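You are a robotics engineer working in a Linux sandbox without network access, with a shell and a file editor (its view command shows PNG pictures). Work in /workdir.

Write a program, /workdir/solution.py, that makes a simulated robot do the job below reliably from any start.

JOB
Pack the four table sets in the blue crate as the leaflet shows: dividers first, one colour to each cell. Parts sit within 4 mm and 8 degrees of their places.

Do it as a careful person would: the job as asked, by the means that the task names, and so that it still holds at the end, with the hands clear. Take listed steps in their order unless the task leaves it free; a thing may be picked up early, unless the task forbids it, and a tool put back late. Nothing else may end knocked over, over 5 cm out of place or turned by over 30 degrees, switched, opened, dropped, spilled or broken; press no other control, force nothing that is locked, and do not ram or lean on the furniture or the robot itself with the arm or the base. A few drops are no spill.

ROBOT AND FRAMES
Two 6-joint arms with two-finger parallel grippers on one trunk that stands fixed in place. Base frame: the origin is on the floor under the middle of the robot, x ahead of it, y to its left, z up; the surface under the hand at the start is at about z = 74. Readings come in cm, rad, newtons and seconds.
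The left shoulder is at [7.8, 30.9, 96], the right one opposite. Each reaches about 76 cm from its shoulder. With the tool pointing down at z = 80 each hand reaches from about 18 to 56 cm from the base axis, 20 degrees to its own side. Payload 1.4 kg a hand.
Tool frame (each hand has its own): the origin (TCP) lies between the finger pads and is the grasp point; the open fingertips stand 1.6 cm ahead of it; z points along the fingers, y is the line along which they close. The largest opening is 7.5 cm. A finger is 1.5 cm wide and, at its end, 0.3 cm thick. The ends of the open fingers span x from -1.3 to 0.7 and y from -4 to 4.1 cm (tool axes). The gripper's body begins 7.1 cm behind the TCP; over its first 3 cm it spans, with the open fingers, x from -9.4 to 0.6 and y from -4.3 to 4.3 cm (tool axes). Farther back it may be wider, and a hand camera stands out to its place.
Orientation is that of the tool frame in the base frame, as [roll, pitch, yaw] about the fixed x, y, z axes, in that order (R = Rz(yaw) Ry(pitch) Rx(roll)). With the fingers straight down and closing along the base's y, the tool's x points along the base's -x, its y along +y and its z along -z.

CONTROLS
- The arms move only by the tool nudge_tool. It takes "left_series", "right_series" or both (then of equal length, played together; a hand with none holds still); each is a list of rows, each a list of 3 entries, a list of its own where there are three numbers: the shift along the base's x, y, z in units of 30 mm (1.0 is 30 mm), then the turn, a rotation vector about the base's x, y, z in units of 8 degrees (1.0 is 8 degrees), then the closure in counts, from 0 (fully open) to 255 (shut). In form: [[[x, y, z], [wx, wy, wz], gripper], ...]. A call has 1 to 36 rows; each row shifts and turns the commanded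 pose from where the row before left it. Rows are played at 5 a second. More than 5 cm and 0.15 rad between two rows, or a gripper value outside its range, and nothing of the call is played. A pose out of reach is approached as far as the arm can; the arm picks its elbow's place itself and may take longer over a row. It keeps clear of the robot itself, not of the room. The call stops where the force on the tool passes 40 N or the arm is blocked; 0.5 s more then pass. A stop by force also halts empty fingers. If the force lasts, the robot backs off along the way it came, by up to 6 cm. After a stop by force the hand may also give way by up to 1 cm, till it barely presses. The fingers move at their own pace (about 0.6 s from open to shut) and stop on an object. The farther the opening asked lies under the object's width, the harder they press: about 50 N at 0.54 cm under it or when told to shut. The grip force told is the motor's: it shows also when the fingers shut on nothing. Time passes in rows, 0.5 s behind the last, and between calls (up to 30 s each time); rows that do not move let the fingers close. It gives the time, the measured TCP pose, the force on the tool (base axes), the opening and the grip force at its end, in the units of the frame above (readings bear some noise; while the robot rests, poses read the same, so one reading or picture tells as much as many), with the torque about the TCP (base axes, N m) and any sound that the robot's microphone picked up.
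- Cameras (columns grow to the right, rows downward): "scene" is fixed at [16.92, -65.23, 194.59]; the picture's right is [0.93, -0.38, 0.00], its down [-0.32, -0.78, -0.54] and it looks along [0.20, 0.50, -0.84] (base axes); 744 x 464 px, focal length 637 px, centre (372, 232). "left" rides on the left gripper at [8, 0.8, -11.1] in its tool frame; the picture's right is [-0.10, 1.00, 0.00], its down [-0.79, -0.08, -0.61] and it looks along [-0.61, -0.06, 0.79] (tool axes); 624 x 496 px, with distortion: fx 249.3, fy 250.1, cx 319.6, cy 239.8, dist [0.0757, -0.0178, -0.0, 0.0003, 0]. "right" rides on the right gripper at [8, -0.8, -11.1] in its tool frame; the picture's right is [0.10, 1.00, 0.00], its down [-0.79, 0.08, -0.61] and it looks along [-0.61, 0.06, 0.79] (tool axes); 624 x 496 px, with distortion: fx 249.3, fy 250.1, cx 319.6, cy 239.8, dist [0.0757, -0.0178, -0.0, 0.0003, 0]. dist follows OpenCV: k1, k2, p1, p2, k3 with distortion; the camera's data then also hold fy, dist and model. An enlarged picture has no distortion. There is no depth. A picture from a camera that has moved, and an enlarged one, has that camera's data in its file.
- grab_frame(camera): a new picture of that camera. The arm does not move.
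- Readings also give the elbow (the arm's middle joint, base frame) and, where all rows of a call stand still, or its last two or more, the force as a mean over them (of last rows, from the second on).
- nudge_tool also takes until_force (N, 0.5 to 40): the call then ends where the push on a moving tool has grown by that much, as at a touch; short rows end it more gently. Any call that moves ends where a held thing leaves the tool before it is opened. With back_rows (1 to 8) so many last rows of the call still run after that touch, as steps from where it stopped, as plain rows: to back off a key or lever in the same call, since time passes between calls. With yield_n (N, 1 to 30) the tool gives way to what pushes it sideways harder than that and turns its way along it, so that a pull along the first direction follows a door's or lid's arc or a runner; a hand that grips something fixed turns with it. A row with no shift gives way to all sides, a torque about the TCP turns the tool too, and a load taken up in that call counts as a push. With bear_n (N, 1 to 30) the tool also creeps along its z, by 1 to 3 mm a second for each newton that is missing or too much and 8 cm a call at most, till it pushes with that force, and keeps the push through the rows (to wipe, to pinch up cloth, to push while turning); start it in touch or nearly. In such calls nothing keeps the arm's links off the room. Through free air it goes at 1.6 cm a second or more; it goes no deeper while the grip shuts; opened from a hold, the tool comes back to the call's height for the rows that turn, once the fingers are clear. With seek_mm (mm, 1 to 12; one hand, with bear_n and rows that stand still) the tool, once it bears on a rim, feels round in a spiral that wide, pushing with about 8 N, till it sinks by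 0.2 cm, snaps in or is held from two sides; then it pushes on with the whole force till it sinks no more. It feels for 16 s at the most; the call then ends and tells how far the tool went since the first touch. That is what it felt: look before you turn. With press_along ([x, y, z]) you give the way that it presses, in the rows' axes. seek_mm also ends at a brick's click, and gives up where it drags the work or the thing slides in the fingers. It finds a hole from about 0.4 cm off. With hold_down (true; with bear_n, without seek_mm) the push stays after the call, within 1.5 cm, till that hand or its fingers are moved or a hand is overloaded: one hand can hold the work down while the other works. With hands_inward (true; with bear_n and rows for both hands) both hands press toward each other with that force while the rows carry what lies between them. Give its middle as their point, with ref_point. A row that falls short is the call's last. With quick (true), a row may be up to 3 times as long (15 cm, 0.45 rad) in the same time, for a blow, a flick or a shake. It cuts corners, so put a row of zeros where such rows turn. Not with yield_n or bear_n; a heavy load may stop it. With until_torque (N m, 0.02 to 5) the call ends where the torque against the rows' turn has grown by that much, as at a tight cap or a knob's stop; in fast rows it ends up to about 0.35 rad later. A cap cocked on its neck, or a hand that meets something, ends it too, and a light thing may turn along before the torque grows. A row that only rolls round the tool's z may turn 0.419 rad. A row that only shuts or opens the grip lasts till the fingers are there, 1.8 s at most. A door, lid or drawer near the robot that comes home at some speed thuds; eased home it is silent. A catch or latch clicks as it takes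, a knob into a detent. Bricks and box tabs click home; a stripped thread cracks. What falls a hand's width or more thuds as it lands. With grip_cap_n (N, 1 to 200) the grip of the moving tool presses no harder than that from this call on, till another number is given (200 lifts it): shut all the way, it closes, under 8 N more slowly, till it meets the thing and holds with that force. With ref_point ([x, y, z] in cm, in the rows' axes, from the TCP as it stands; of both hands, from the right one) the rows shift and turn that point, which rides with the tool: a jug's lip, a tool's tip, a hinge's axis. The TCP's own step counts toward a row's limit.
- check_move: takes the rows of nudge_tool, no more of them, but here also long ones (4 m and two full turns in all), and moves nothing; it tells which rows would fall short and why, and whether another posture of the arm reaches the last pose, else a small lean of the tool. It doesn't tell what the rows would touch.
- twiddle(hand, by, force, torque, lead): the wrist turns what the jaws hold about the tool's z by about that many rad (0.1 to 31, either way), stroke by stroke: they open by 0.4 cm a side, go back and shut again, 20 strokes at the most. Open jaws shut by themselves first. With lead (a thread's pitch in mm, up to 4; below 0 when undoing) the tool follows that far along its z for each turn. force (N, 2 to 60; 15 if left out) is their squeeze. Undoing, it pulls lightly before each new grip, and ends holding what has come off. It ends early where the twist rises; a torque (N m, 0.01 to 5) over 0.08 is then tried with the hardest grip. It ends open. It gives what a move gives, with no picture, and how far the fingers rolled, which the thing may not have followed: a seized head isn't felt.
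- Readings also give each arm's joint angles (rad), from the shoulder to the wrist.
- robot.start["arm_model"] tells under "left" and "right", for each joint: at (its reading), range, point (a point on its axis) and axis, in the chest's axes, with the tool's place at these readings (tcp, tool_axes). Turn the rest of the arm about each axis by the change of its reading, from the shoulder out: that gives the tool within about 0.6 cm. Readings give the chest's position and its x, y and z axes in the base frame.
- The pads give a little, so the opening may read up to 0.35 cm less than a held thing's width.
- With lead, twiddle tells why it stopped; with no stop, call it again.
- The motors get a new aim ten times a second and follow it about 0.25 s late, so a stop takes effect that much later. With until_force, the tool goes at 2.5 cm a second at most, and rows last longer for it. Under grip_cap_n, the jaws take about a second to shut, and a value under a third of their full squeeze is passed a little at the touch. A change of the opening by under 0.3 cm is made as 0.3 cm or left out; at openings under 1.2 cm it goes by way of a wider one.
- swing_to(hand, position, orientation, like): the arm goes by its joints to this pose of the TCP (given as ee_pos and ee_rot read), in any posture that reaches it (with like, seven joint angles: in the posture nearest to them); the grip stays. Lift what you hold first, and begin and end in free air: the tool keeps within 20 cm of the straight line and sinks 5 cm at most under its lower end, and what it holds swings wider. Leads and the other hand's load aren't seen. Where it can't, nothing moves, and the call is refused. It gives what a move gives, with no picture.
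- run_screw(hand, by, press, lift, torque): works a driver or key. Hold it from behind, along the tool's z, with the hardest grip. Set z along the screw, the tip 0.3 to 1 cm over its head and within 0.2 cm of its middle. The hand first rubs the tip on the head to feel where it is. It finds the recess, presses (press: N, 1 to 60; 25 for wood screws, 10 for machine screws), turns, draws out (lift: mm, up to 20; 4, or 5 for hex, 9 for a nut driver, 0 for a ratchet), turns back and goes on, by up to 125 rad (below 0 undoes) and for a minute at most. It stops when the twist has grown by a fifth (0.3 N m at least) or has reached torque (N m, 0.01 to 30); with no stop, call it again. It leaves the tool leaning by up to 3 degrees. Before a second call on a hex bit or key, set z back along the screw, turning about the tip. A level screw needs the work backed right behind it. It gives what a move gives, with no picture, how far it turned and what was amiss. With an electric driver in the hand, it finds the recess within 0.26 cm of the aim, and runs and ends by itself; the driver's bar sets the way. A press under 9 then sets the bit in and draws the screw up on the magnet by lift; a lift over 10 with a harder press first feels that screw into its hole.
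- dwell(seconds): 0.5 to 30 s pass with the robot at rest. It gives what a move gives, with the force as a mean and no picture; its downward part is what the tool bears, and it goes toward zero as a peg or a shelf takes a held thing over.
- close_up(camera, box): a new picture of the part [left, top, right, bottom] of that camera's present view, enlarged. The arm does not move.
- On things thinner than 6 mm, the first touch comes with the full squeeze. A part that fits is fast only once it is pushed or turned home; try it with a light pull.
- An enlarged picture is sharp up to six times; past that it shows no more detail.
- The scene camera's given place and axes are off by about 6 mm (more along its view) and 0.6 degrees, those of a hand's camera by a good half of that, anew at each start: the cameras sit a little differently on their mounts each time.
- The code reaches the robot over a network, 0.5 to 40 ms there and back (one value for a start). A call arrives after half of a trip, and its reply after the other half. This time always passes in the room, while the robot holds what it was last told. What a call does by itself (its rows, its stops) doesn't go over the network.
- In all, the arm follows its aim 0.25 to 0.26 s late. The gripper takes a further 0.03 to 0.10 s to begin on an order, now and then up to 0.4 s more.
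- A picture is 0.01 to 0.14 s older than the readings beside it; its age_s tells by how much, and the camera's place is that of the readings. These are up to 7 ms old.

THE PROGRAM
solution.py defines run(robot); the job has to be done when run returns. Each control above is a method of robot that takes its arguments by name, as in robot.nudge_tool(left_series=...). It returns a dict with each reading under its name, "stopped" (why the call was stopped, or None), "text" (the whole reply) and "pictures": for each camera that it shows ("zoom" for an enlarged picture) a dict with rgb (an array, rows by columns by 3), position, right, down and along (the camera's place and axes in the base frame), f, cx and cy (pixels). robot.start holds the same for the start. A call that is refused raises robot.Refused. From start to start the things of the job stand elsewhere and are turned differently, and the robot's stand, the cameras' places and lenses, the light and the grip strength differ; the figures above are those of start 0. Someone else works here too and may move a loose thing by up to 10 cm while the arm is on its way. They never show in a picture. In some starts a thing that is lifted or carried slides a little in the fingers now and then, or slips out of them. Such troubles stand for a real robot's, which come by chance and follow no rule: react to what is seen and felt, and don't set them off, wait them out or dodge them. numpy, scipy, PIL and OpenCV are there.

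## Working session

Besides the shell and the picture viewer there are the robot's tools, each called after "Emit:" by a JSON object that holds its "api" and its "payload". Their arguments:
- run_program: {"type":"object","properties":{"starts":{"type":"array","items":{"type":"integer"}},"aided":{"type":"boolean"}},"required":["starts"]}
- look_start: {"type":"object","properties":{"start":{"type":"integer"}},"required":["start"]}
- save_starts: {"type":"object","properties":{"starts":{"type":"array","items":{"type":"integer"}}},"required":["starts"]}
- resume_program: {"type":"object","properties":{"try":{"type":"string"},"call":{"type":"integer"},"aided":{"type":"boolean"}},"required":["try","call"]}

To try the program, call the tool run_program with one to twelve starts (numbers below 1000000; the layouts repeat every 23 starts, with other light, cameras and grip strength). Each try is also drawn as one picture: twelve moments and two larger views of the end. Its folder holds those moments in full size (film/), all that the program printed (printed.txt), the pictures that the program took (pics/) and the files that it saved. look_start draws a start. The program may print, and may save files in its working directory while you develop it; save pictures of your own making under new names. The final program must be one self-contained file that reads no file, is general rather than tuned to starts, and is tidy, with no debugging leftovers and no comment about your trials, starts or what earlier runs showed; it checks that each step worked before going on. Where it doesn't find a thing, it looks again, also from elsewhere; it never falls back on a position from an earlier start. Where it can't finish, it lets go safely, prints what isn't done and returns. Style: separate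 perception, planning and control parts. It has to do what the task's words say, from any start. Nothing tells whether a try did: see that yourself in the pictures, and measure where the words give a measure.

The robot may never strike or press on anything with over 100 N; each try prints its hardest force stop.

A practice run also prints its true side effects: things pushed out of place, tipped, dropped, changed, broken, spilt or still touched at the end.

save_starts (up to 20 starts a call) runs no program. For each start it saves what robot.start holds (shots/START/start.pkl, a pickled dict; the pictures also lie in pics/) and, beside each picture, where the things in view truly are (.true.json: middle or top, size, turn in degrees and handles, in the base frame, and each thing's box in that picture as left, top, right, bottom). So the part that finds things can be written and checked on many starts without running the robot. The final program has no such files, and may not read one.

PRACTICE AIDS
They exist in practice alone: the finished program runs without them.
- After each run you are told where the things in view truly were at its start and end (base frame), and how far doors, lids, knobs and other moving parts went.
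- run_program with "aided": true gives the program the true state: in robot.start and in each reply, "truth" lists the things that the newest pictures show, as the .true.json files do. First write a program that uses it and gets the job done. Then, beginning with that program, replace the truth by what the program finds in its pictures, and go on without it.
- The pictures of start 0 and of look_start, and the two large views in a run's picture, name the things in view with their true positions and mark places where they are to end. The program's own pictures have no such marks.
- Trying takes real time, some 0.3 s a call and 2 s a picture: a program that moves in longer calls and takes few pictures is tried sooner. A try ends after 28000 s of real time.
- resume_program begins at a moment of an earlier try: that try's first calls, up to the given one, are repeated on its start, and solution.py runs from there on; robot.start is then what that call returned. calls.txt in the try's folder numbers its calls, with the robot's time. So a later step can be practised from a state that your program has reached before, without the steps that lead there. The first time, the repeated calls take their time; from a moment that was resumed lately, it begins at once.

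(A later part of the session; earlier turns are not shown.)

```bash
cd /workdir; cat src/d_world.py
```

```text
# ------------------------------------------------------------------------------------------------------
# Tracking: one Kalman filter over the things, the cameras' mounts and the arms' errors
# ------------------------------------------------------------------------------------------------------

class Frame:
    """Something whose pose in its parent's axes is estimated. Without a parent it stands in the room."""

    def __init__(self, local=np.eye(4), parent=None):
        self.local, self.parent = local, parent

    @property
    def pose(self):
        return self.local if self.parent is None else self.parent.pose @ self.local

    def own_sensitivity(self):
        return np.eye(6)

    def correct(self, change):
        self.local = self.local @ from_twist(change)


class Thing(Frame):
    def __init__(self, kind, colour, shape=None):
        super().__init__()
        self.kind, self.colour = kind, colour
        self.shape = shape or SHAPES.get(kind) or DIVIDERS[colour]
        self.round = isinstance(self.shape, Vessel)
        self.painted = self.round and colour == 'white'

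    def __str__(self):
        return f'{self.colour} {self.kind}'

    def outline(self, eye):
        return self.shape.rim_outline(eye, True) if self.painted else self.shape.outline(eye)


class OpenJaws(Shape):
    """The open fingers, by which a hand's camera sees how it sits on its mount."""

    def __init__(self):
        super().__init__([solid.corners + sign * FULL_GAP / 2 * Y
                          for sign, finger in FINGERS.items() for solid in finger.solids])

    def outline(self, eye):
        outline = super().outline(eye)
        return Outline(*(column[(outline.points[:, ::2] > -4.2).all(axis=1)] for column in outline))


class Hand:
    """The true tool. Each joint is off its reading by an offset, its gearing, sag, play and a slow drift."""
    DEVIATIONS = np.array([[0.03] * 6, [0.005] * 6, [0, 0.002, 0.004, 0.012, 0.012, 0], [0.002] * 6, [0.002] * 6])

    def __init__(self, name):
        self.name, self.parent = name, Frame()
        self.errors = np.zeros(self.DEVIATIONS.shape)
        self.errors[3] = -0.0013
        self.reading, self.play, self.gap, self.grip_force = None, np.zeros(6), FULL_GAP, 0.0
        self.local = None

    @property
    def pose(self):
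        return self.parent.local @ self.local

    def causes(self, q):
        return np.array([np.ones(6), q - (0, 0.5, 1.5, 1, 1.57, 0), gravity_torques(self.name, q) - (0, 9, 5, 0, 0, 0),
                         self.play, np.ones(6)])

    def excess(self, q):
        """How far the true joints lie beyond their readings."""
        return (self.errors * self.causes(q)).sum(axis=0)

    def correct(self, change=0.0):
        self.errors += np.resize(change, self.errors.shape)
        self.local = tool_at(self.name, self.reading + self.excess(self.reading))

    def own_sensitivity(self):
        return np.tile(tool_jacobian(self.name, self.reading), len(self.errors)) * self.causes(self.reading).ravel()

    def reading_for(self, pose):
        """The joint readings at which the tool truly has a pose; None if it is too far away."""
        q = joints_for(self.name, inverse(self.parent.local) @ pose)
        return None if q is None else q - self.excess(q - self.errors[0])

    def bodies(self, q, gap, fingers=FINGERS):
        """The arm at the readings q, as (pose, shape) pairs: the two fingers, the palm, the camera, the links."""
        *links, tool = (self.parent.local @ frame for frame in link_frames(self.name, q + self.excess(q)))
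        return ([(tool @ shift(y=sign * gap / 2), shape) for sign, shape in fingers.items()]
                + [(tool, PALM), (tool, HAND_CAMERA[self.name])] + list(zip(links, ARM_LINKS)))


class Tracker:
    MODEL_ERROR = spread_of(0.025, 0.002)

    def __init__(self):
        self.blocks, self.covariance = {}, np.zeros((0, 0))

    def restart(self, frame, spread):
        """Forgets what was known of a frame's errors."""
        if frame not in self.blocks:
            self.blocks[frame] = slice(len(self.covariance), len(self.covariance) + len(spread))
            self.covariance = np.pad(self.covariance, (0, len(spread)))
        self.covariance[self.blocks[frame]] = self.covariance[:, self.blocks[frame]] = 0
        self.loosen(frame, spread)

    def loosen(self, frame, spread):
        self.covariance[self.blocks[frame], self.blocks[frame]] += spread

    def spread(self, frame):
        return self.covariance[self.blocks[frame], self.blocks[frame]].copy()

    def drift(self, hand, travel):
        """Lets a hand's drift wander as its joints travel."""
        kept = math.exp(-travel / 0.6)
        rows = np.arange(self.blocks[hand].stop - 6, self.blocks[hand].stop)
        self.covariance[rows] *= kept
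        self.covariance[:, rows] *= kept
        self.covariance[rows, rows] += (1 - kept ** 2) * Hand.DEVIATIONS[-1] ** 2

    def sensitivity(self, frame):
        if frame.parent is None:
            matrix = np.zeros((6, len(self.covariance)))
        else:
            matrix = adjoint(inverse(frame.local)) @ self.sensitivity(frame.parent)
        matrix[:, self.blocks[frame]] += frame.own_sensitivity()
        return matrix

    def relation(self, origin, frame):
        """A frame's pose in another's axes, its spread, and its sensitivity to the filter's state."""
        pose = inverse(origin.pose) @ frame.pose
        matrix = self.sensitivity(frame) - adjoint(inverse(pose)) @ self.sensitivity(origin)
        return pose, matrix @ self.covariance @ matrix.T + self.MODEL_ERROR, matrix

    def absorb(self, camera, thing, sighting):
        """Corrects all frames by a sighting; after a large correction, once more from there."""
        for _ in range(2):
            pose, spread, matrix = self.relation(camera, thing)
            damping = np.linalg.inv(np.eye(6) + sighting.information @ spread)
            lever = self.covariance @ matrix.T
            change = lever @ damping @ (sighting.information @ twist_between(pose, sighting.pose) + sighting.pull)
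            for frame, block in self.blocks.items():
                frame.correct(change[block])
            if np.linalg.norm(matrix[:3] @ change) < 1.0:
                break
        self.covariance -= lever @ damping @ sighting.information @ lever.T
        self.covariance = (self.covariance + self.covariance.T) / 2


class World:
    """What is known of the robot and of the things on the table."""
    GOOD, SURPRISE = 0.55, 30

    def __init__(self, start):
        self.tracker, self.things, self.crate = Tracker(), [], None
        self.hands = {name: Hand(name) for name in HANDS}
        for hand in self.hands.values():
            self.tracker.restart(hand.parent, spread_of(0.2, (0.008, 0.008, 0.001), shift(*arm_base(hand.name))))
            self.tracker.restart(hand, np.diag(Hand.DEVIATIONS.ravel() ** 2))
        self.read(start)
        self.cameras = {}
        for name, picture in start['pictures'].items():
            pose, hand = shift(*picture['position']), self.hands.get(name)
            axes = np.column_stack([picture[axis] for axis in ('right', 'down', 'along')])
            pose[:3, :3] = Rotation.from_matrix(axes).as_matrix()
            self.cameras[name] = Frame(inverse(tool_at(name, hand.reading)) @ pose if hand else pose, hand)
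            self.tracker.restart(self.cameras[name], spread_of((0.35, 0.35, 0.6), 0.007) if hand
                                 else spread_of((0.7, 0.7, 1.3), 0.012))
        self.jaws = {name: Thing('jaws', 'dark', OpenJaws()) for name in HANDS}
        for name, jaws in self.jaws.items():
            jaws.parent = self.hands[name]
            self.tracker.restart(jaws, spread_of(0.04, 0.005))

    def read(self, reply, commands=None):
        """Takes in the readings of a reply; the joints' commands tell on which side of their play they lie."""
        for name, hand in self.hands.items():
            pose = shift(*reply[f'{name}_ee_pos'])
            pose[:3, :3] = Rotation.from_euler('xyz', reply[f'{name}_ee_rot']).as_matrix()
            reading = np.delete(np.array(reply[f'{name}_joint angles'], float), 2)
            weights = np.repeat([1 / 0.01, 1 / 0.001], 3)
            rows = np.vstack([tool_jacobian(name, reading) * weights[:, None], np.eye(6) / 0.001])
            misfit = np.append(twist_between(tool_at(name, reading), pose) * weights, np.zeros(6))
            reading += np.linalg.lstsq(rows, misfit, rcond=None)[0]
            if commands:
                self.tracker.drift(hand, np.linalg.norm(reading - hand.reading))
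                hand.play = np.clip((commands[hand] - reading) / (0.002, 0.01, 0.01, 0.008, 0.008, 0.008), -1, 1)
            hand.reading = reading
            hand.gap, hand.grip_force = reply[f'{name}_finger_gap'], reply[f'{name}_finger_force']
            hand.correct()

    def put(self, thing, pose, spread, parent=None):
        """Believes a thing to be at a pose in the room from now on, and to move with a parent."""
        thing.parent, thing.local = parent, pose if parent is None else inverse(parent.pose) @ pose
        self.tracker.restart(thing, spread)
        if thing not in self.things:
            self.things.append(thing)

    def of_kind(self, kind, colour=None):
        return [thing for thing in self.things if thing.kind == kind and colour in (None, thing.colour)]

    def view(self, camera, picture):
        """A picture that was taken just now."""
        bodies = [body for hand in self.hands.values() for body in hand.bodies(hand.reading, hand.gap, FINGER_COVERS)
                  if body[1] is not HAND_CAMERA.get(camera)]
        pose = self.cameras[camera].pose
        return View(camera, picture, pose, triangles_from(pose, bodies))

    def blockers(self, view, thing, pose):
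        """The triangles that may hide a thing at a pose, both in a camera's axes."""
        middle, bodies = apply(pose, thing.shape.middle), []
        for other in self.things:
            centre = apply(inverse(view.pose) @ other.pose, other.shape.middle)
            nearest = middle * np.clip(centre @ middle / (middle @ middle), 0, 1)
            if other is not thing and np.linalg.norm(centre - nearest) < other.shape.radius + thing.shape.radius:
                bodies.append((other.pose, other.shape))
        return np.concatenate([view.robot, triangles_from(view.pose, bodies)])

    def absorb(self, view, thing, sighting):
        self.tracker.absorb(self.cameras[view.camera], thing, sighting)
        view.pose = self.cameras[view.camera].pose

    def see_jaws(self, view):
        """Corrects a hand camera's mount by the open fingers in its picture."""
        jaws = self.jaws[view.camera]
        expected, spread, _ = self.tracker.relation(self.cameras[view.camera], jaws)
        sighting = fit_outline(view, jaws, expected, spread, np.zeros((0, 3, 3)))
        if sighting and sighting.quality > self.GOOD:
            self.absorb(view, jaws, sighting)

    def fit(self, view, thing, expected, spread):
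        """Fits a thing near a pose in the camera's axes. None if too little of it shows."""
        if not view.contains(apply(expected, thing.shape.cloud[::10])).any():
            return None
        blockers = self.blockers(view, thing, expected)
        sighting = fit_outline(view, thing, expected, spread, blockers)
        if sighting and sighting.quality < 0.8 and np.trace(spread[:3, :3]) > 0.6:
            search = ColourSearch(view, thing, expected[2, 3], view.mask_of(view.robot))
            second = fit_outline(view, thing, expected, spread, blockers, search.near(expected, spread))
            if second and second.quality * second.count > sighting.quality * sighting.count:
                return second
        return sighting

    def observe(self, view, thing, slack=None):
        """Updates by a thing in a picture; if it isn't where expected, it may have moved by the spread slack.

        True if it was found, False if not, None if the picture doesn't show its place."""
        expected, spread, _ = self.tracker.relation(self.cameras[view.camera], thing)
        sighting = self.fit(view, thing, expected, spread)
        if sighting is None:
            return None
        if slack is not None and (sighting.quality < 0.85 or sighting.surprise > self.SURPRISE):
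            second = self.fit(view, thing, expected, spread + slack)
            if second and second.quality > self.GOOD and (second.quality > sighting.quality + 0.12
                                                          or sighting.surprise > self.SURPRISE):
                self.tracker.loosen(thing, slack)
                sighting = second
        if sighting.quality < self.GOOD or sighting.surprise > self.SURPRISE:
            return False
        self.absorb(view, thing, sighting)
        return True

    def candidates(self, view, thing, rests, yaws):
        """Poses in the room at which a picture may show a thing resting, apart from the other known things."""
        known = [(other.pose, other.shape) for other in self.things if other not in (thing, self.crate)]
        hidden = view.mask_of(np.concatenate([view.robot, triangles_from(view.pose, known)]))
        search = ColourSearch(view, thing, 1.15 * (view.pose[2, 3] - TRAY_Z - 4), hidden)
        for rest in rests:
            spread = resting_spread(rest, 0.5, SPIN_DOUBT[thing.kind], 0.1, 0.02)
            for pose in search.resting(view.pose, rest, yaws):
                sighting = fit_outline(view, thing, pose, spread, self.blockers(view, thing, pose))
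                if sighting and sighting.quality > self.GOOD:
                    yield come_to_rest(view.pose @ sighting.pose, rest, view.pose[:3, 3])

    def support(self, views, thing, pose):
        """How well several pictures agree that a thing rests near a pose, and the pose that they agree on."""
        spread = resting_spread(pose, 0.35, SPIN_DOUBT[thing.kind], 0.25, 0.025)
        information = np.linalg.inv(resting_spread(pose, 1.0, SPIN_DOUBT[thing.kind]))
        pull, votes = np.zeros(6), []
        for view in views:
            sighting = self.fit(view, thing, inverse(view.pose) @ pose, spread)
            if sighting is None:
                continue
            shown = sighting.count / len(thing.outline(inverse(sighting.pose)[:3, 3]).points)
            votes.append(shown * max(-0.3, sighting.quality - 0.015 * sighting.surprise - 0.5))
            if votes[-1] > 0:
                weight = np.linalg.solve(np.eye(6) + sighting.information @ spread, sighting.information)
                information += weight
                pull += weight @ twist_between(pose, view.pose @ sighting.pose)
        return sum(votes) - 0.7 * max(votes + [0]), pose @ from_twist(np.linalg.solve(information, pull))

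    def discover(self, views, wanted):
        """Adds things that several pictures show standing; wanted gives the number for each kind and colour."""
        found = []
        for (kind, colour), number in wanted.items():
            if len(self.of_kind(kind, colour)) < number:
                sample = Thing(kind, colour)
                poses = [pose for view in views
                         for pose in self.candidates(view, sample, [shift(z=TRAY_Z)], STANDING_YAWS[kind])]
                found += [(*self.support(views, sample, pose), Thing(kind, colour))
                          for pose in apart(np.array(poses), 0.7, 20)]
        for score, pose, thing in sorted(found, key=lambda entry: -entry[0]):
            if (score > 0.2 and len(self.of_kind(thing.kind, thing.colour)) < wanted[thing.kind, thing.colour]
                    and not any(overlap(thing, pose, other) for other in self.things)):
                self.put(thing, pose, resting_spread(pose, 0.4, SPIN_DOUBT[thing.kind], 0.05,
                                                     0.003 if thing.round else 0.03))

    def discover_crate(self, view):
        crate = Thing('crate', 'blue')
        for pose in self.candidates(view, crate, [shift(z=TABLE_Z)], STANDING_YAWS['crate']):
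            sighting = self.fit(view, crate, inverse(view.pose) @ pose, spread_of(1.0, 0.03))
            if sighting and sighting.quality * sighting.count > 100:
                self.crate = self.crate or crate
                self.put(self.crate, pose, resting_spread(pose, 3.0, 0.05, 0.05))
                return self.observe(view, self.crate)
        return False


STANDING_YAWS = {'crate': (-45 * DEG, 45 * DEG), 'divider': (65 * DEG, 115 * DEG), 'spoon': (-10 * DEG, 10 * DEG),
                 'dish': (0, 0), 'bowl': (0, 0), 'cup': (0, 0)}
SPIN_DOUBT = {'crate': 0.03, 'divider': 0.03, 'spoon': 0.1, 'dish': 0.002, 'bowl': 0.002, 'cup': 0.002}


def triangles_from(camera, bodies):
    """The triangles of (pose, shape) pairs in a camera's axes."""
    return np.concatenate([np.zeros((0, 3, 3))]
                          + [apply(inverse(camera) @ pose, shape.triangles) for pose, shape in bodies])


def come_to_rest(pose, rest, eye):
    """A seen pose, given the tilt of a resting pose and slid along its line of sight to that one's height."""
    ray, spin = pose[:3, 3] - eye, pose @ inverse(rest)
    x, y, _ = eye + ray * (rest[2, 3] - eye[2]) / ray[2]
    return shift(x, y) @ turn('z', math.atan2(spin[1, 0], spin[0, 0])) @ rest


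def overlap(thing, pose, other):
    """Whether a thing at a pose would stand where another one is."""
    def covers(shape, frame, point):
        return (abs(apply(inverse(frame), point)[:2]) < shape.corners[:, :2].max(axis=0) + 1.0).all()
    return covers(other.shape, other.pose, pose[:3, 3]) or covers(thing.shape, pose, other.pose[:3, 3])
```

```bash
cd /workdir; cat src/e_planning.py
```

```text
# ======================================================================================================
# PLANNING
# ======================================================================================================

LIFT = 6.5
FINGERS_DOWN = turn('y', math.pi)
FINGER_APEX, FINGER_WEDGE = np.array([FINGER_FRONT, 0, 2.73]), 41.4 * DEG

# ------------------------------------------------------------------------------------------------------
# The leaflet: where each part belongs, in the crate's axes
# ------------------------------------------------------------------------------------------------------

Place = namedtuple('Place', 'kind colour local')
CELL_COLOURS = {(1, 1): 'green', (1, -1): 'white', (-1, 1): 'white', (-1, -1): 'green'}
FOOT_HEIGHTS = {'dish': Crate.FLOOR, 'bowl': Crate.FLOOR + 0.4, 'cup': Crate.FLOOR + 0.8}


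def leaflet_steps():
    steps = [[Place('divider', 'yellow', shift(z=Crate.FLOOR) @ turn('z', 90 * DEG))],
             [Place('divider', 'red', shift(z=Crate.FLOOR))]]
    for kind, height in FOOT_HEIGHTS.items():
        steps.append([Place(kind, colour, shift(x * Crate.CELL, y * Crate.CELL, height))
                      for (x, y), colour in CELL_COLOURS.items()])
    steps.append([Place('spoon', colour,
                        shift(x * Crate.POCKET, y * Crate.POCKET, Crate.FLOOR) @ turn('z', math.atan2(y, x)))
                  for (x, y), colour in CELL_COLOURS.items()])
    return steps


def symmetries(thing):
    """The turns about its z that leave a thing looking the same."""
    count = 24 if thing.round else 2 if thing.kind == 'divider' else 1
    return [turn('z', 2 * math.pi * k / count) for k in range(count)]


# ------------------------------------------------------------------------------------------------------
# Grasps
# ------------------------------------------------------------------------------------------------------

# The tool's pose in a part's axes as the fingers close and once they have squared the part; the gap that
# they come with, hold at and leave with; and how much less the grasp is liked than the best.
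Grasp = namedtuple('Grasp', 'closing holding entry_gap width exit_gap cost')


def pinch(depth, tilt):
    """The tool reaching down over an edge that runs along x, tilted along the edge toward its camera."""
    apex_depth = depth + 1.33 * math.cos(tilt - 24 * DEG)
    sideways = apex_depth * (math.tan(tilt) + math.tan(tilt - FINGER_WEDGE)) / 2
    return shift(sideways, 0, -apex_depth) @ FINGERS_DOWN @ turn('y', -tilt) @ shift(*-FINGER_APEX)


def tilt_cost(tilt):
    return ((tilt - 8 * DEG) / (30 * DEG)) ** 2


def grasps_for(thing):
    flips = np.eye(4), turn('z', math.pi)
    if thing.kind == 'divider':
        for offset, tilt, lean in itertools.product((-3, 3, -6.5, -9.5), (5 * DEG, 22 * DEG, 35 * DEG),
                                                    np.array([0, -10, 10, -20, 20, -30, 30]) * DEG):
            closing = shift(offset, 0, 3.3) @ turn('x', lean) @ shift(z=0.9) @ pinch(1.9, tilt)
            yield Grasp(closing, shift(offset, 0, 4.2) @ pinch(1.9, tilt), 2.4, 0.3, 1.6,
                        tilt_cost(tilt) + (offset / 7) ** 2 + abs(lean) / (8 * DEG))
    elif thing.kind == 'spoon':
        for tilt, flip in itertools.product(np.array([-10, 5, 20, 35, 50, 62]) * DEG, flips):
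            pose = shift(0.35, 0, 10.2) @ turn('z', 90 * DEG) @ flip @ FINGERS_DOWN @ turn('y', -tilt) @ shift(0.9, 0, 0.9)
            yield Grasp(pose, pose, 3.2, 1.1, 2.6, tilt_cost(tilt))
    elif thing.kind == 'cup':
        for tilt in np.array([0, 12, 24, 35, 44]) * DEG:
            pose = shift(z=thing.shape.rim_z) @ pinch(1.3, tilt)
            yield Grasp(pose, pose, FULL_GAP, 5.8, 6.8, tilt_cost(tilt))
    else:
        lean, depth = {'dish': (20 * DEG, 1.0), 'bowl': (10 * DEG, 1.7)}[thing.kind]
        for tilt, flip in itertools.product(np.array([5, 20, 32]) * DEG, flips):
            pose = shift(0, thing.shape.rim_radius, thing.shape.rim_z) @ turn('x', -lean) @ flip @ pinch(depth, tilt)
            yield Grasp(pose, pose, 1.9, 0.35, 0.9 if thing.kind == 'dish' else 1.4, tilt_cost(tilt))


# ------------------------------------------------------------------------------------------------------
# Free space
# ------------------------------------------------------------------------------------------------------

class Surroundings:
    """What an arm has to keep clear of: the table, the things, and the leaflet that leans back behind the crate."""

    def __init__(self, world, ignored=(), floor=TRAY_Z):
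        self.floor = floor
        clouds = [apply(thing.pose, thing.shape.cloud) for thing in world.things if thing not in ignored]
        if world.crate is not None:
            y, z = np.meshgrid(np.arange(-24, 24.1), np.arange(36.0))
            foot = max([apply(thing.pose, thing.shape.corners)[:, 0].max() for thing in world.things
                        if thing.parent is None] + [world.crate.pose[0, 3] + Crate.HALF + 1])
            clouds.append(np.stack([foot + 0.3 * z, world.crate.pose[1, 3] + y, TABLE_Z + z], axis=2).reshape(-1, 3))
        self.points = np.concatenate(clouds + [np.zeros((1, 3))])
        self.tree = KDTree(self.points)

    def clearance(self, bodies, limit=2.0):
        """The least distance of (pose, shape) pairs from everything, up to a limit."""
        for pose, shape in bodies:
            limit = min(limit, (shape.corners @ pose[2, :3]).min() + pose[2, 3] - self.floor)
            near = self.tree.query_ball_point(apply(pose, shape.middle), shape.radius + max(limit, 0))
            if near and limit > 0:
                points = apply(inverse(pose), self.points[near])
                limit = min(solid.distance(points, limit) for solid in shape.solids)
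        return limit

    def arm_clearance(self, hand, q, gap, load=None, limit=2.0):
        """The clearance of an arm and of the thing that it holds."""
        bodies = hand.bodies(q, gap)
        if load is not None:
            bodies.append((bodies[2][0] @ load.local, load.shape))
        return self.clearance(bodies, limit)


def way_out(tool):
    """The direction in which fingers leave a part: as near to straight up as the plane between them allows."""
    return unit(Z - tool[2, 1] * tool[:3, 1])


def posture_cost(hand, tool):
    """How awkward it is to come down to a tool pose and to go up from it; infinite if impossible."""
    room = 1.0
    for lift in (0 * Z, LIFT * Z, 4 * way_out(tool)):
        room = min(room, joint_room(hand.reading_for(moved(tool, lift))))
        if room < 0.035:
            return math.inf
    return 1.5 * ramp(room, 0.3, 0.035) ** 2


Stance = namedtuple('Stance', 'cost tool')


def best_stance(hand, surroundings, tools, gap, preference=lambda tool: 0.0):
    """The best of several tool poses, by posture and by clearance."""
    best = Stance(math.inf, None)
    for stance in sorted((Stance(posture_cost(hand, tool) + preference(tool), tool) for tool in tools),
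                         key=lambda stance: stance.cost):
        if stance.cost >= best.cost:
            break
        bodies = hand.bodies(hand.reading_for(stance.tool), gap)
        clearance = min(surroundings.clearance(bodies[:2], 1.0), surroundings.clearance(bodies[2:]) / 2 - 0.15)
        cost = stance.cost + 3 * ramp(clearance, 0.8, 0.0) ** 2
        if clearance > 0.02 and cost < best.cost:
            best = Stance(cost, stance.tool)
    return best


Transfer = namedtuple('Transfer', 'cost hand grasp pick drop')


def plan_transfer(world, thing, goal, hands=HANDS, start=None):
    """The best hand and grasp to take a thing to a goal pose, with the tool's poses at both ends."""
    surroundings, start = Surroundings(world, [thing]), thing.pose if start is None else start
    best = Transfer(math.inf, None, None, None, None)
    for grasp, name in itertools.product(sorted(grasps_for(thing), key=lambda grasp: grasp.cost), hands):
        if grasp.cost >= best.cost:
            break
        hand = world.hands[name]
        pick = best_stance(hand, surroundings, [start @ spin @ grasp.closing for spin in symmetries(thing)],
                           grasp.entry_gap)
        if grasp.cost + pick.cost < best.cost:
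            drop = best_stance(hand, surroundings, [goal @ spin @ grasp.holding for spin in symmetries(thing)],
                               grasp.exit_gap)
            if grasp.cost + pick.cost + drop.cost < best.cost:
                best = Transfer(grasp.cost + pick.cost + drop.cost, hand, grasp, pick.tool, drop.tool)
    return best


def plan_path(hand, surroundings, goal, gap, load=None):
    """Joint readings that lead to a goal, arching up and drawing in no more than it takes to keep clear."""
    start = hand.reading
    shares = np.linspace(0, 1, 3 + int(max(abs(goal - start) * (50, 45, 35, 25, 18, 16)) / 1.5))
    wanted = 0.9 * min(surroundings.arm_clearance(hand, q, gap, load) for q in (start, goal))
    wanted = wanted + (1.8 - wanted) * ramp(np.minimum(shares, 1 - shares) * len(shares), 1, 5)
    arch = np.sin(ramp(np.minimum(shares, 1 - shares), 0, 0.25) * math.pi / 2)
    best = -math.inf, None
    for rise, fold in ((0, 0), (0.06, 0), (0.12, 0), (0.2, 0), (0.08, 0.3), (0.2, 0.3), (0.35, 0), (0.35, 0.4),
                       (0.2, 0.7), (0.5, 0.7)):
        detour = np.array([0, -rise - fold / 2, fold, rise - fold / 2, 0, 0])
        path = np.clip(start + shares[:, None] * (goal - start) + arch[:, None] * detour, JOINT_LOW, JOINT_HIGH)
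        spare = 0.0
        for q, distance in zip(path[1:-1], wanted[1:-1]):
            spare = min(spare, surroundings.arm_clearance(hand, q, gap, load) - distance)
            if spare <= best[0]:
                break
        if spare > best[0]:
            best = spare, path
        if spare >= 0:
            break
    return best[1]


def parking_joints(world, hand):
    """A folded posture beside the work that hides the least of it from the scene camera."""
    middle = (45, 15, TRAY_Z) if world.crate is None else world.crate.pose[:3, 3]
    camera = world.cameras['scene'].pose
    points = apply(inverse(camera), box((-12, 0, 12), (-12, 0, 12), (4,)) + middle)
    postures = [np.array([-outward * DEG, -0.1, 1.85, 1.25, math.pi / 2, 0]) for outward in (50, 70, 90, 35)]
    return min(postures, key=lambda q: behind(points, triangles_from(camera, hand.bodies(q, FULL_GAP)), 0).sum())


def viewpoints(hand, surroundings, target, distances, count, used=()):
    """Postures from which a hand's camera has a target above the fingers, steeply and from different sides."""
    eye, sight = np.array([8.0, 0, -11.1]), unit(np.array([-0.3, 0, 1]))
    toward = target - arm_base(hand.name)
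    options = []
    for distance, swing, tilt, roll in itertools.product(distances, (0, -50, 50), (0, 15, 30, 45, 60),
                                                         (0, -35, 35, -70, 70)):
        axes = (turn('z', math.atan2(toward[1], toward[0]) + swing * DEG) @ turn('y', -tilt * DEG)
                @ turn('z', (roll - swing) * DEG) @ FINGERS_DOWN)
        q = hand.reading_for(shift(*target) @ axes @ shift(*-(eye + distance * sight)))
        if joint_room(q) > 0.05 and q[2] < 2.2 and surroundings.arm_clearance(hand, q, FULL_GAP, limit=4) > 3.5:
            options.append((q, 2.5 * (1 + apply(axes, sight)[2]) + 0.002 * (abs(roll) + abs(swing))))
    chosen = list(used)
    for _ in range(count if options else 0):
        chosen.append(max(options, key=lambda option: min(
            [np.linalg.norm((option[0] - q) * (1.5, 1, 1, 1, 1, 0.5)) for q in chosen] + [1.0]) - option[1])[0])
    return chosen[len(used):]
```

```bash
cd /workdir; cat src/f_control.py src/g_task.py src/z_dev.py; cat dev/build.sh dev/rep.py dev/x1.py dev/tile.py
```

```text
# ======================================================================================================
# CONTROL
# ======================================================================================================

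class Blocked(Exception):
    """A move was stopped short."""


class Drive:
    """Commands for one arm. Friction makes each joint rest short of its command, so the command leads the goal."""

    def __init__(self, hand):
        self.hand, self.command, self.closure = hand, hand.reading, 0
        self.in_step = False
        self.heading = np.zeros(6)
        self.friction = np.ones((2, 6))

    def usual_lead(self, q):
        torques = abs(gravity_torques(self.hand.name, q))
        return np.array([4.5, 2.0, 6.0, 8.5, 9.0, 9.0]) / 1000 + torques * np.array([0, 2.0, 2.0, 7.0, 10.0, 0]) / 1000

    def commands_along(self, path):
        """The commands under which the readings follow a path."""
        commands, reached, lead = [], self.hand.reading.copy(), self.command - self.hand.reading
        for q in path:
            moving = abs(q - reached) > 0.0012
            heading = np.where(moving, np.sign(q - reached), self.heading)
            needed = self.usual_lead(q) * np.where(heading > 0, *self.friction)
            onward = (heading == self.heading) & (abs(q - self.hand.reading) < 0.15)
            lead = np.where(moving, heading * np.where(onward, np.clip(heading * lead, 0.8 * needed, 2.5 * needed),
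                                                       needed), lead)
            reached, self.heading = np.where(moving, q, reached), heading
            commands.append(np.clip(reached + lead, JOINT_LOW, JOINT_HIGH))
        return commands

    def learn(self, before):
        """Learns the friction from how far the joints that have just moved rest behind their command."""
        q = self.hand.reading
        share = np.clip(self.heading * (self.command - q) / self.usual_lead(q), 0.3, 2.5)
        for row, sign in zip(self.friction, (1, -1)):
            row += 0.25 * (share - row) * ((self.heading == sign) & (sign * (q - before) > 0.004))

    def rows(self, commands, stride):
        """Rows for nudge_tool that pass through the commands, moving by about stride in each."""
        poses = [tool_at(self.hand.name, q) for q in [self.command] + commands]
        steps = [twist_between(*pair) for pair in zip(poses, poses[1:])]
        lengths = np.cumsum([0] + [max(np.linalg.norm(step[:3]), 32 * np.linalg.norm(step[3:])) + 1e-6 for step in steps])
        count = math.ceil(lengths[-1] / stride) + (3 if lengths[-1] > 2 * stride else 0)
        paces = np.minimum(np.minimum(np.arange(1, count + 1) / 2, np.arange(count, 0, -1) ** 1.5 / 6), 1)
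        rows, last = [], poses[0]
        for length in np.cumsum(paces) / paces.sum() * lengths[-1]:
            q = [np.interp(length, lengths, joint) for joint in np.transpose([self.command] + commands)]
            pose = tool_at(self.hand.name, q)
            rows.append([((pose[:3, 3] - last[:3, 3]) / 3).tolist(),
                         (rotation_vector(pose @ inverse(last)) / (8 * DEG)).tolist(), self.closure])
            last = pose
        self.command = commands[-1]
        return rows

    def pause(self, count):
        return [[[0, 0, 0], [0, 0, 0], self.closure]] * count


class Rig:
    """The robot's controls, in terms of true poses."""

    def __init__(self, robot, world):
        self.robot, self.world = robot, world
        self.drives = {hand: Drive(hand) for hand in world.hands.values()}

    def call(self, control, **arguments):
        reply = getattr(self.robot, control)(**arguments)
        self.world.read(reply, {hand: drive.command for hand, drive in self.drives.items()})
        return reply

    def picture(self, camera, target=None, radius=0.0):
        """A new view without distortion: the whole field, or enlarged round a target."""
        lens = self.robot.start['pictures'][camera]
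        size = np.array(lens['rgb'].shape[1::-1], float)
        middle, half = size / 2, size / 2
        if target is not None:
            point = apply(inverse(self.world.cameras[camera].pose), target)
            half = half * np.clip(radius * lens['f'] / point[2] / half[1], 1 / 6, 1)
            middle = np.clip(point[:2] / point[2] * lens['f'] + (lens['cx'], lens['cy']), half, size - half)
        reply = self.robot.close_up(camera=camera, box=np.concatenate([middle - half, middle + half]).round(2).tolist())
        return self.world.view(camera, reply['pictures']['zoom'])

    def get_in_step(self, hand):
        """Makes the arm's command known, by sending the arm to where it is. It must be in free air."""
        drive = self.drives[hand]
        if not drive.in_step:
            drive.command = np.clip(hand.reading, JOINT_LOW, JOINT_HIGH)
            pose = tool_at(hand.name, drive.command)
            self.call('swing_to', hand=hand.name, position=pose[:3, 3].tolist(),
                      orientation=Rotation.from_matrix(pose[:3, :3]).as_euler('xyz').tolist())
            drive.in_step = True

    def play(self, hand, rows, **options):
        drive = self.drives[hand]
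        for first in range(0, len(rows), 36):
            reply = self.call('nudge_tool', **{f'{hand.name}_series': rows[first:first + 36]}, **options)
            if reply['stopped'] or 'out of reach' in reply['text']:
                drive.command, drive.in_step = hand.reading, False
                raise Blocked(reply['stopped'] or 'out of reach')

    def follow(self, hand, path, stride=3.6):
        """Moves along joint readings and waits till the arm rests."""
        drive, before = self.drives[hand], hand.reading
        self.play(hand, drive.rows(drive.commands_along(path), stride) + drive.pause(3))
        drive.learn(before)

    def line(self, hand, goal, stride=1.5):
        """Moves the tool straight to a pose."""
        twist = twist_between(hand.pose, goal)
        count = math.ceil(max(np.linalg.norm(twist[:3]), 20 * np.linalg.norm(twist[3:])) / 0.4 + 1e-9)
        path = [hand.reading_for(hand.pose @ from_twist(twist * k / count)) for k in range(1, count + 1)]
        if any(q is None for q in path):
            raise Blocked('out of reach')
        self.follow(hand, path, stride)

    def settle(self, hand, goal, points, tolerance, tries=4):
        """Moves to a pose, and corrects till points that ride with the tool are sideways within the tolerance."""
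        for _ in range(tries):
            misses = (apply(hand.pose, points) - apply(goal, points)) * (1, 1, 0.5)
            if np.linalg.norm(misses, axis=-1).max() < tolerance:
                break
            self.line(hand, goal)

    def set_gap(self, hand, gap):
        """Sets the opening that the fingers take in the next move."""
        self.drives[hand].closure = round(255 * (1 - gap / FULL_GAP))

    def grip(self, hand, gap, **options):
        self.set_gap(hand, gap)
        self.play(hand, self.drives[hand].pause(2), **options)


# ======================================================================================================
# TASK
# ======================================================================================================

class Setback(Exception):
    """A step did not work out and may be tried again."""


# How far above its place a part first meets what guides it in.
ENTRY_HEIGHTS = {'divider': Crate.HEIGHT - Crate.FLOOR, 'spoon': Crate.POCKET_TOP - Crate.FLOOR,
                 'dish': 0.3, 'bowl': 0.0, 'cup': 0.0}


def lowest_points(thing):
    """The points of a part that have to meet their place."""
    return np.array([-12.7 * X, 12.7 * X] if thing.kind == 'divider' else [0 * X])


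class Packer:
    def __init__(self, robot):
        self.world = World(robot.start)
        self.rig = Rig(robot, self.world)
        self.steps = leaflet_steps()
        self.parked = set()
        self.placed = {}

    # --- moving ---------------------------------------------------------------------------------------

    def park(self, hand):
        if hand not in self.parked:
            self.rig.get_in_step(hand)
            self.rig.follow(hand, plan_path(hand, Surroundings(self.world), parking_joints(self.world, hand), hand.gap))
            self.parked.add(hand)

    def travel(self, hand, q, gap=None, load=None):
        """Takes an arm to joint readings, with the other arm out of the way."""
        for other in self.world.hands.values():
            if other is not hand:
                self.park(other)
        self.parked.discard(hand)
        self.rig.get_in_step(hand)
        if gap is not None:
            self.rig.set_gap(hand, gap)
        self.rig.follow(hand, plan_path(hand, Surroundings(self.world, [load]), q, max(gap or 0, hand.gap), load))

    # --- looking --------------------------------------------------------------------------------------

    def slack(self, thing):
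        """How a thing may have moved since it was last seen."""
        if isinstance(thing.parent, Hand):
            return spread_of((0.4, 0.05, 0.4), (0.02, 0.08, 0.02), inverse(thing.local) @ shift(z=0.7))
        return resting_spread(thing.pose, 0.5, SPIN_DOUBT[thing.kind], 0.05, 0.005)

    def look(self, camera, target=None, radius=0.0):
        """Takes a picture and updates all that it shows. Gives the view and, per thing, whether it was found."""
        view = self.rig.picture(camera, target, radius)
        return view, {thing: self.world.observe(view, thing, self.slack(thing)) for thing in self.world.things}

    def find_crate(self):
        for hand in self.world.hands.values():
            self.world.see_jaws(self.rig.picture(hand.name))
            self.park(hand)
        if not self.world.discover_crate(self.rig.picture('scene', (45, 15, TABLE_Z), 35)):
            raise Setback('the crate was not found')

    def survey(self):
        """Finds the parts beside the crate, and learns each arm's errors from views of the crate on the way."""
        world, views = self.world, []
        wanted = Counter((place.kind, place.colour) for step in self.steps for place in step)
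        for name in ('right', 'left'):
            hand, above = world.hands[name], Surroundings(world, floor=TABLE_Z + 14)
            middle, beside = apply(world.crate.pose, [0 * Y, 32 * SIDE[name] * Y])
            for q in viewpoints(hand, above, middle, (33, 40), 4):
                self.travel(hand, q)
                world.see_jaws(self.look(name)[0])
            for q in viewpoints(hand, above, beside, (36, 42), 3):
                self.travel(hand, q)
                view = self.look(name)[0]
                views.append((view, inverse(world.crate.pose) @ view.pose))
        for view, local in views:
            view.pose = world.crate.pose @ local
        world.discover([view for view, _ in views], wanted)

    # --- one part -------------------------------------------------------------------------------------

    def goal(self, place):
        return self.world.crate.pose @ place.local

    def pick(self, thing, plan):
        hand, grasp, rig = plan.hand, plan.grasp, self.rig
        reach = inverse(thing.pose) @ plan.pick
        self.travel(hand, hand.reading_for(moved(plan.pick, 5 * way_out(plan.pick))), grasp.entry_gap)
        if not self.look(hand.name)[1][thing]:
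            raise Setback(f'the {thing} is not where it was')
        tool = thing.pose @ reach
        rig.settle(hand, moved(tool, 2.5 * way_out(tool)), [Z], 0.2)
        self.look(hand.name)
        rig.settle(hand, thing.pose @ reach, [Z], 0.12)
        self.look(hand.name)
        leaning = np.linalg.norm(twist_between(grasp.closing, grasp.holding)[3:])
        if leaning > 5 * DEG:
            rig.grip(hand, grasp.width + 1.9 * math.sin(leaning) - 0.15)
            rig.line(hand, moved(hand.pose, 1.8 * Z), 0.6)
        rig.grip(hand, 0)
        held = inverse(grasp.holding) @ grasp.closing @ inverse(hand.pose) @ thing.pose
        self.world.put(thing, hand.pose @ held, spread_of((0.3, 0.2, 0.3), (0.12 if thing.round else 0.04, 0.06, 0.05),
                                                          inverse(held) @ shift(z=0.7)), hand)
        rig.line(hand, moved(plan.pick, LIFT * Z))
        self.look(hand.name)
        self.look('scene', apply(thing.pose, thing.shape.middle), 9)
        if hand.gap < 0.05:
            raise Setback(f'the {thing} is not in the fingers')

    def put_down(self, thing, place, plan):
        hand, rig = plan.hand, self.rig
        drop = best_stance(hand, Surroundings(self.world, [thing]),
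                           [self.goal(place) @ spin @ inverse(thing.local) for spin in symmetries(thing)],
                           plan.grasp.exit_gap).tool
        if drop is None:
            drop = min((self.goal(place) @ spin @ inverse(thing.local) for spin in symmetries(thing)),
                       key=lambda tool: np.linalg.norm(twist_between(tool, plan.drop)[3:]))
        spin = inverse(self.goal(place)) @ drop @ thing.local

        def tool_above(height):
            return moved(self.goal(place) @ spin @ inverse(thing.local), height * Z)

        entry = ENTRY_HEIGHTS[thing.kind]
        self.travel(hand, hand.reading_for(tool_above(LIFT)), load=thing)
        self.look(hand.name)
        rig.settle(hand, tool_above(entry + 1.2), apply(thing.local, lowest_points(thing)), 0.25)
        self.look('scene', self.world.crate.pose[:3, 3], 17)
        self.look(hand.name)
        rig.settle(hand, tool_above(entry + 0.4), apply(thing.local, lowest_points(thing)), 0.1, 6)
        self.look(hand.name)
        if entry > 1:
            rig.line(hand, tool_above(entry - 0.8), 0.5)
        rig.line(hand, tool_above(-0.2), 0.7)
        self.look(hand.name)
        rig.grip(hand, plan.grasp.exit_gap)
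        pose = self.goal(place) @ spin
        self.world.put(thing, pose, resting_spread(pose, 0.25, SPIN_DOUBT[thing.kind], 0.25, 0.03), self.world.crate)
        rig.line(hand, moved(hand.pose, 5 * way_out(hand.pose)))
        self.look(hand.name)
        self.look('scene', self.world.crate.pose[:3, 3], 17)

    def do_step(self, places):
        for colour in dict.fromkeys(place.colour for place in places):
            own = [place for place in places if place.colour == colour]
            things = self.world.of_kind(own[0].kind, colour)
            costs = {(thing, i): min(50, plan_transfer(self.world, thing, self.goal(place)).cost)
                     for thing in things for i, place in enumerate(own)}
            order = min(itertools.permutations(things), key=lambda o: sum(costs[t, i] for i, t in enumerate(o)))
            for thing, place in zip(order, own):
                plan = plan_transfer(self.world, thing, self.goal(place))
                if plan.hand is None:
                    print('no plan', thing)
                    continue
                try:
                    self.pick(thing, plan)
                    self.put_down(thing, place, plan)
                except (Setback, Blocked) as trouble:
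                    print(trouble)
                    self.rig.grip(plan.hand, plan.grasp.entry_gap)
                    self.world.put(thing, thing.pose, spread_of(1, 0.05))

    def pack(self):
        self.find_crate()
        self.survey()
        for places in self.steps:
            self.do_step(places)
        for hand in self.world.hands.values():
            self.park(hand)


def run(robot):
    Packer(robot).pack()


# ---- development hooks ----
import pickle as _pk, time as _tm, traceback as _tb
np.set_printoptions(precision=2, suppress=True, linewidth=200)
_F = None; _EV = []; _S = dict(n=0, t=0, truth=None, sight=[], depth=0, ids={})
def _log(*a): print('%4d %6.1f' % (_S['n'], _S['t']), *a, file=_F, flush=True)
def _id(t): return _S['ids'].setdefault(t, len(_S['ids']))
def _nm(t): return '%s%s%d' % (t.colour[0], t.kind[:2], _id(t))
def _tw(a, b): return twist_between(a, b) * [10, 10, 10, 57.3, 57.3, 57.3]
class _Proxy:
    def __init__(s, r): s._r = r; s.start = r.start; s.Refused = r.Refused
    def __getattr__(s, name):
        def f(**k):
            r = getattr(s._r, name)(**k); _S['n'] += 1; _S['t'] = r.get('time', _S['t'])
            if r.get('pictures'): _S['truth'] = r.get('truth')
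            if r.get('stopped') or any(w in r['text'] for w in ('sound', 'heard', 'thud', 'click', 'out of reach')): _log('TEXT', r['stopped'], r['text'][:200].replace('\n', ' | '))
            return r
        return f
def _wrap(cls, name):
    def deco(f):
        orig = getattr(cls, name); setattr(cls, name, lambda *a, **k: f(orig, *a, **k))
    return deco
@_wrap(World, 'read')
def _(o, w, reply, commands=None):
    o(w, reply, commands); _S['reply'] = reply
    if commands: _EV.append(('read', _S['n'], {k: v for k, v in reply.items() if k.startswith(('left', 'right', 'time'))}, {h.name: np.array(q) for h, q in commands.items()}))
@_wrap(World, 'put')
def _(o, w, t, pose, spread, parent=None):
    o(w, t, pose, spread, parent)
    _EV.append(('put', _id(t), t.kind, t.colour, t.local, spread, parent and getattr(parent, 'name', 'crate')))
@_wrap(World, 'view')
def _(o, w, camera, picture):
    v = o(w, camera, picture); v.n = _S['n']; _EV.append(('view', v.n, camera, _S['truth'])); return v
@_wrap(World, 'see_jaws')
def _(o, w, v): _EV.append(('jaws', v.n)); o(w, v)
@_wrap(World, 'fit')
def _(o, *a): g = o(*a); _S['sight'].append(g); return g
@_wrap(World, 'observe')
def _(o, w, v, t, slack=None):
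    _EV.append(('observe', v.n, _id(t), slack)); _S['sight'] = []; r = o(w, v, t, slack)
    v.__dict__.setdefault('res', {})[t] = (r, [g for g in _S['sight'] if g]); return r
def _truth_rel(w, t):
    T = _S['truth']; T = T.get('things') if isinstance(T, dict) else T
    for x in T or []:
        if x['name'] == 'blue crate': _S['crate'] = shift(*x['centre'][:2], 74) @ turn('z', (x['yaw'] + 90) * DEG)
    if 'crate' not in _S: return ''
    est = apply(inverse(w.crate.pose) @ t.pose, t.shape.middle)
    c = [(apply(inverse(_S['crate']), x['centre']), x) for x in T or [] if x['name'].startswith(t.colour) and x['name'].endswith(t.kind)]
    c = [e for e in c if np.linalg.norm(e[0] - est) < 6]
    return 'true-est %s tilt %s/%.0f' % (((c[0][0] - est) * 10).round(1), c[0][1]['tilt'], tilt_of(t.pose) / DEG) if c else ''
@_wrap(Packer, 'look')
def _(o, p, *a, **k):
    w = p.world; f = _S.get('focus'); before = f and inverse(w.cameras[a[0]].pose) @ f.pose
    v, res = o(p, *a, **k)
    im = cv2.resize(np.clip(v.rgb[:, :, ::-1] * 1.3, 0, 255).astype(np.uint8), None, fx=1.5, fy=1.5, interpolation=cv2.INTER_CUBIC); s = ''
    for t, (r, gs) in getattr(v, 'res', {}).items():
        pose = inverse(v.pose) @ t.pose
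        if r is None and t is not f: continue
        u = (v.project(apply(pose, visible_outline(v, t, pose, w.blockers(v, t, pose)).points)) + .5) * 1.5 - .5
        for q in u: cv2.circle(im, (int(q[0] * 16), int(q[1] * 16)), 10, (255, 0, 255) if r else (0, 0, 255), -1, cv2.LINE_AA, 4)
        txt = '/'.join('%.2f(%.0f)' % (g.quality, g.surprise) for g in gs)
        if t is f or t is w.crate or not r: s += ' %s%s:%s,%d' % ('' if r else '!', _nm(t), txt, len(u))
    cv2.putText(im, str(v.n), (5, 20), 0, .7, (0, 255, 255), 2); cv2.imwrite('ov%03d.jpg' % v.n, im if v.camera == 'scene' else im[:570])
    _log('look', v.camera[0], s, *(('| d', _tw(before, inverse(v.pose) @ f.pose).round(1), _truth_rel(w, f)) if f else ()))
    return v, res
@_wrap(Rig, 'follow')
def _(o, rig, h, path, *a, **k):
    q0 = h.reading.copy(); o(rig, h, path, *a, **k); _EV.append(('follow', _S['n'], h.name, q0, path[-1], rig.drives[h].command, h.reading.copy(), rig.drives[h].heading.copy()))
    a, b, c = (tool_at(h.name, q) for q in (q0, path[-1], h.reading))
    _log('  move', h.name[0], 'by', (b - a)[:3, 3], 'miss', ((c - b)[:3, 3] * 10).round(1), 'dq', ((h.reading - path[-1]) * 1000).round().astype(int), 'F', np.round(_S['reply'][h.name + '_force']).astype(int), 'gap', h.gap)
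@_wrap(Rig, 'grip')
def _(o, rig, h, gap, **k): o(rig, h, gap, **k); _log('  grip', round(gap, 2), k, '->', h.gap, h.grip_force)
@_wrap(Packer, 'pick')
def _(o, p, t, plan):
    _S['focus'] = t; _log('PICK', _nm(t), plan.hand.name, 'cost %.1f' % plan.cost, t.pose[:3, 3], 'z', plan.pick[:3, 2], 'x', plan.pick[:3, 0]); r = o(p, t, plan)
    _log('HELD', _tw(inverse(plan.grasp.holding), t.local)[:3].round(1), 'axis in tool', t.local[:3, 2], 'planned', inverse(plan.grasp.holding)[:3, 2]); return r
@_wrap(Packer, 'put_down')
def _(o, p, t, place, *a):
    _log('PUT', _nm(t), place.local[:3, 3]); r = o(p, t, place, *a)
    _log('PLACED', _nm(t), ((t.local - place.local)[:3, 3] * 10).round(1), 'tilt %.1f' % (tilt_of(t.local) / DEG)); return r
@_wrap(Packer, 'survey')
def _(o, p):
    o(p); _log('SURVEY', len(p.world.things), *['%s %s' % (_nm(t), t.pose[:2, 3].round(1)) for t in p.world.things])
_run = run
def run(robot):
    global _F; _F = open('log.txt', 'w'); t0 = _tm.time()
    st = {k: v for k, v in robot.start.items() if k != 'pictures'}; st['pictures'] = {c: {k: v for k, v in p.items() if k != 'rgb'} for c, p in robot.start['pictures'].items()}
    try: _run(_Proxy(robot))
    except Exception: _log(_tb.format_exc()); print(_tb.format_exc()[-600:])
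    finally: _pk.dump((st, _EV), open('events.pkl', 'wb')); print('real %.0f s cpu %.0f' % (_tm.time() - t0, _tm.process_time()))
cd /workdir; if [ "$1" = final ]; then cat src/[a-y]_*.py > solution.py; else cat src/[a-z]_*.py $1 > solution.py; fi; python3 -c "import solution"; wc -l solution.py
def rep(f,*pairs):
    f='/workdir/src/'+f; s=open(f).read()
    for a,b in zip(pairs[::2],pairs[1::2]):
        assert s.count(a)==1,(s.count(a),a); s=s.replace(a,b)
    open(f,'w').write(s)
_ls=leaflet_steps
def leaflet_steps(): return _ls()
@_wrap(Packer,'do_step')
def _(o,p,places):
    if places[0].kind=='divider': o(p,places)
import sys,cv2,numpy as np
out=sys.argv[1]; nc=int(sys.argv[2]); sc=float(sys.argv[3])
ims=[cv2.imread(f) for f in sys.argv[4:]]
H=max(i.shape[0] for i in ims);W=max(i.shape[1] for i in ims)
o=[]
for f,i in zip(sys.argv[4:],ims):
    c=np.zeros((H,W,3),np.uint8);c[:i.shape[0],:i.shape[1]]=i
    if sc!=1:c=cv2.resize(c,None,fx=sc,fy=sc,interpolation=cv2.INTER_AREA if sc<1 else cv2.INTER_CUBIC)
    cv2.putText(c,f.split('/')[-1][:-4],(3,14),0,0.45,(0,255,255),1)
    o.append(c)
while len(o)%nc:o.append(np.zeros_like(o[0]))
cv2.imwrite(out,np.vstack([np.hstack(o[i:i+nc]) for i in range(0,len(o),nc)]))
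```

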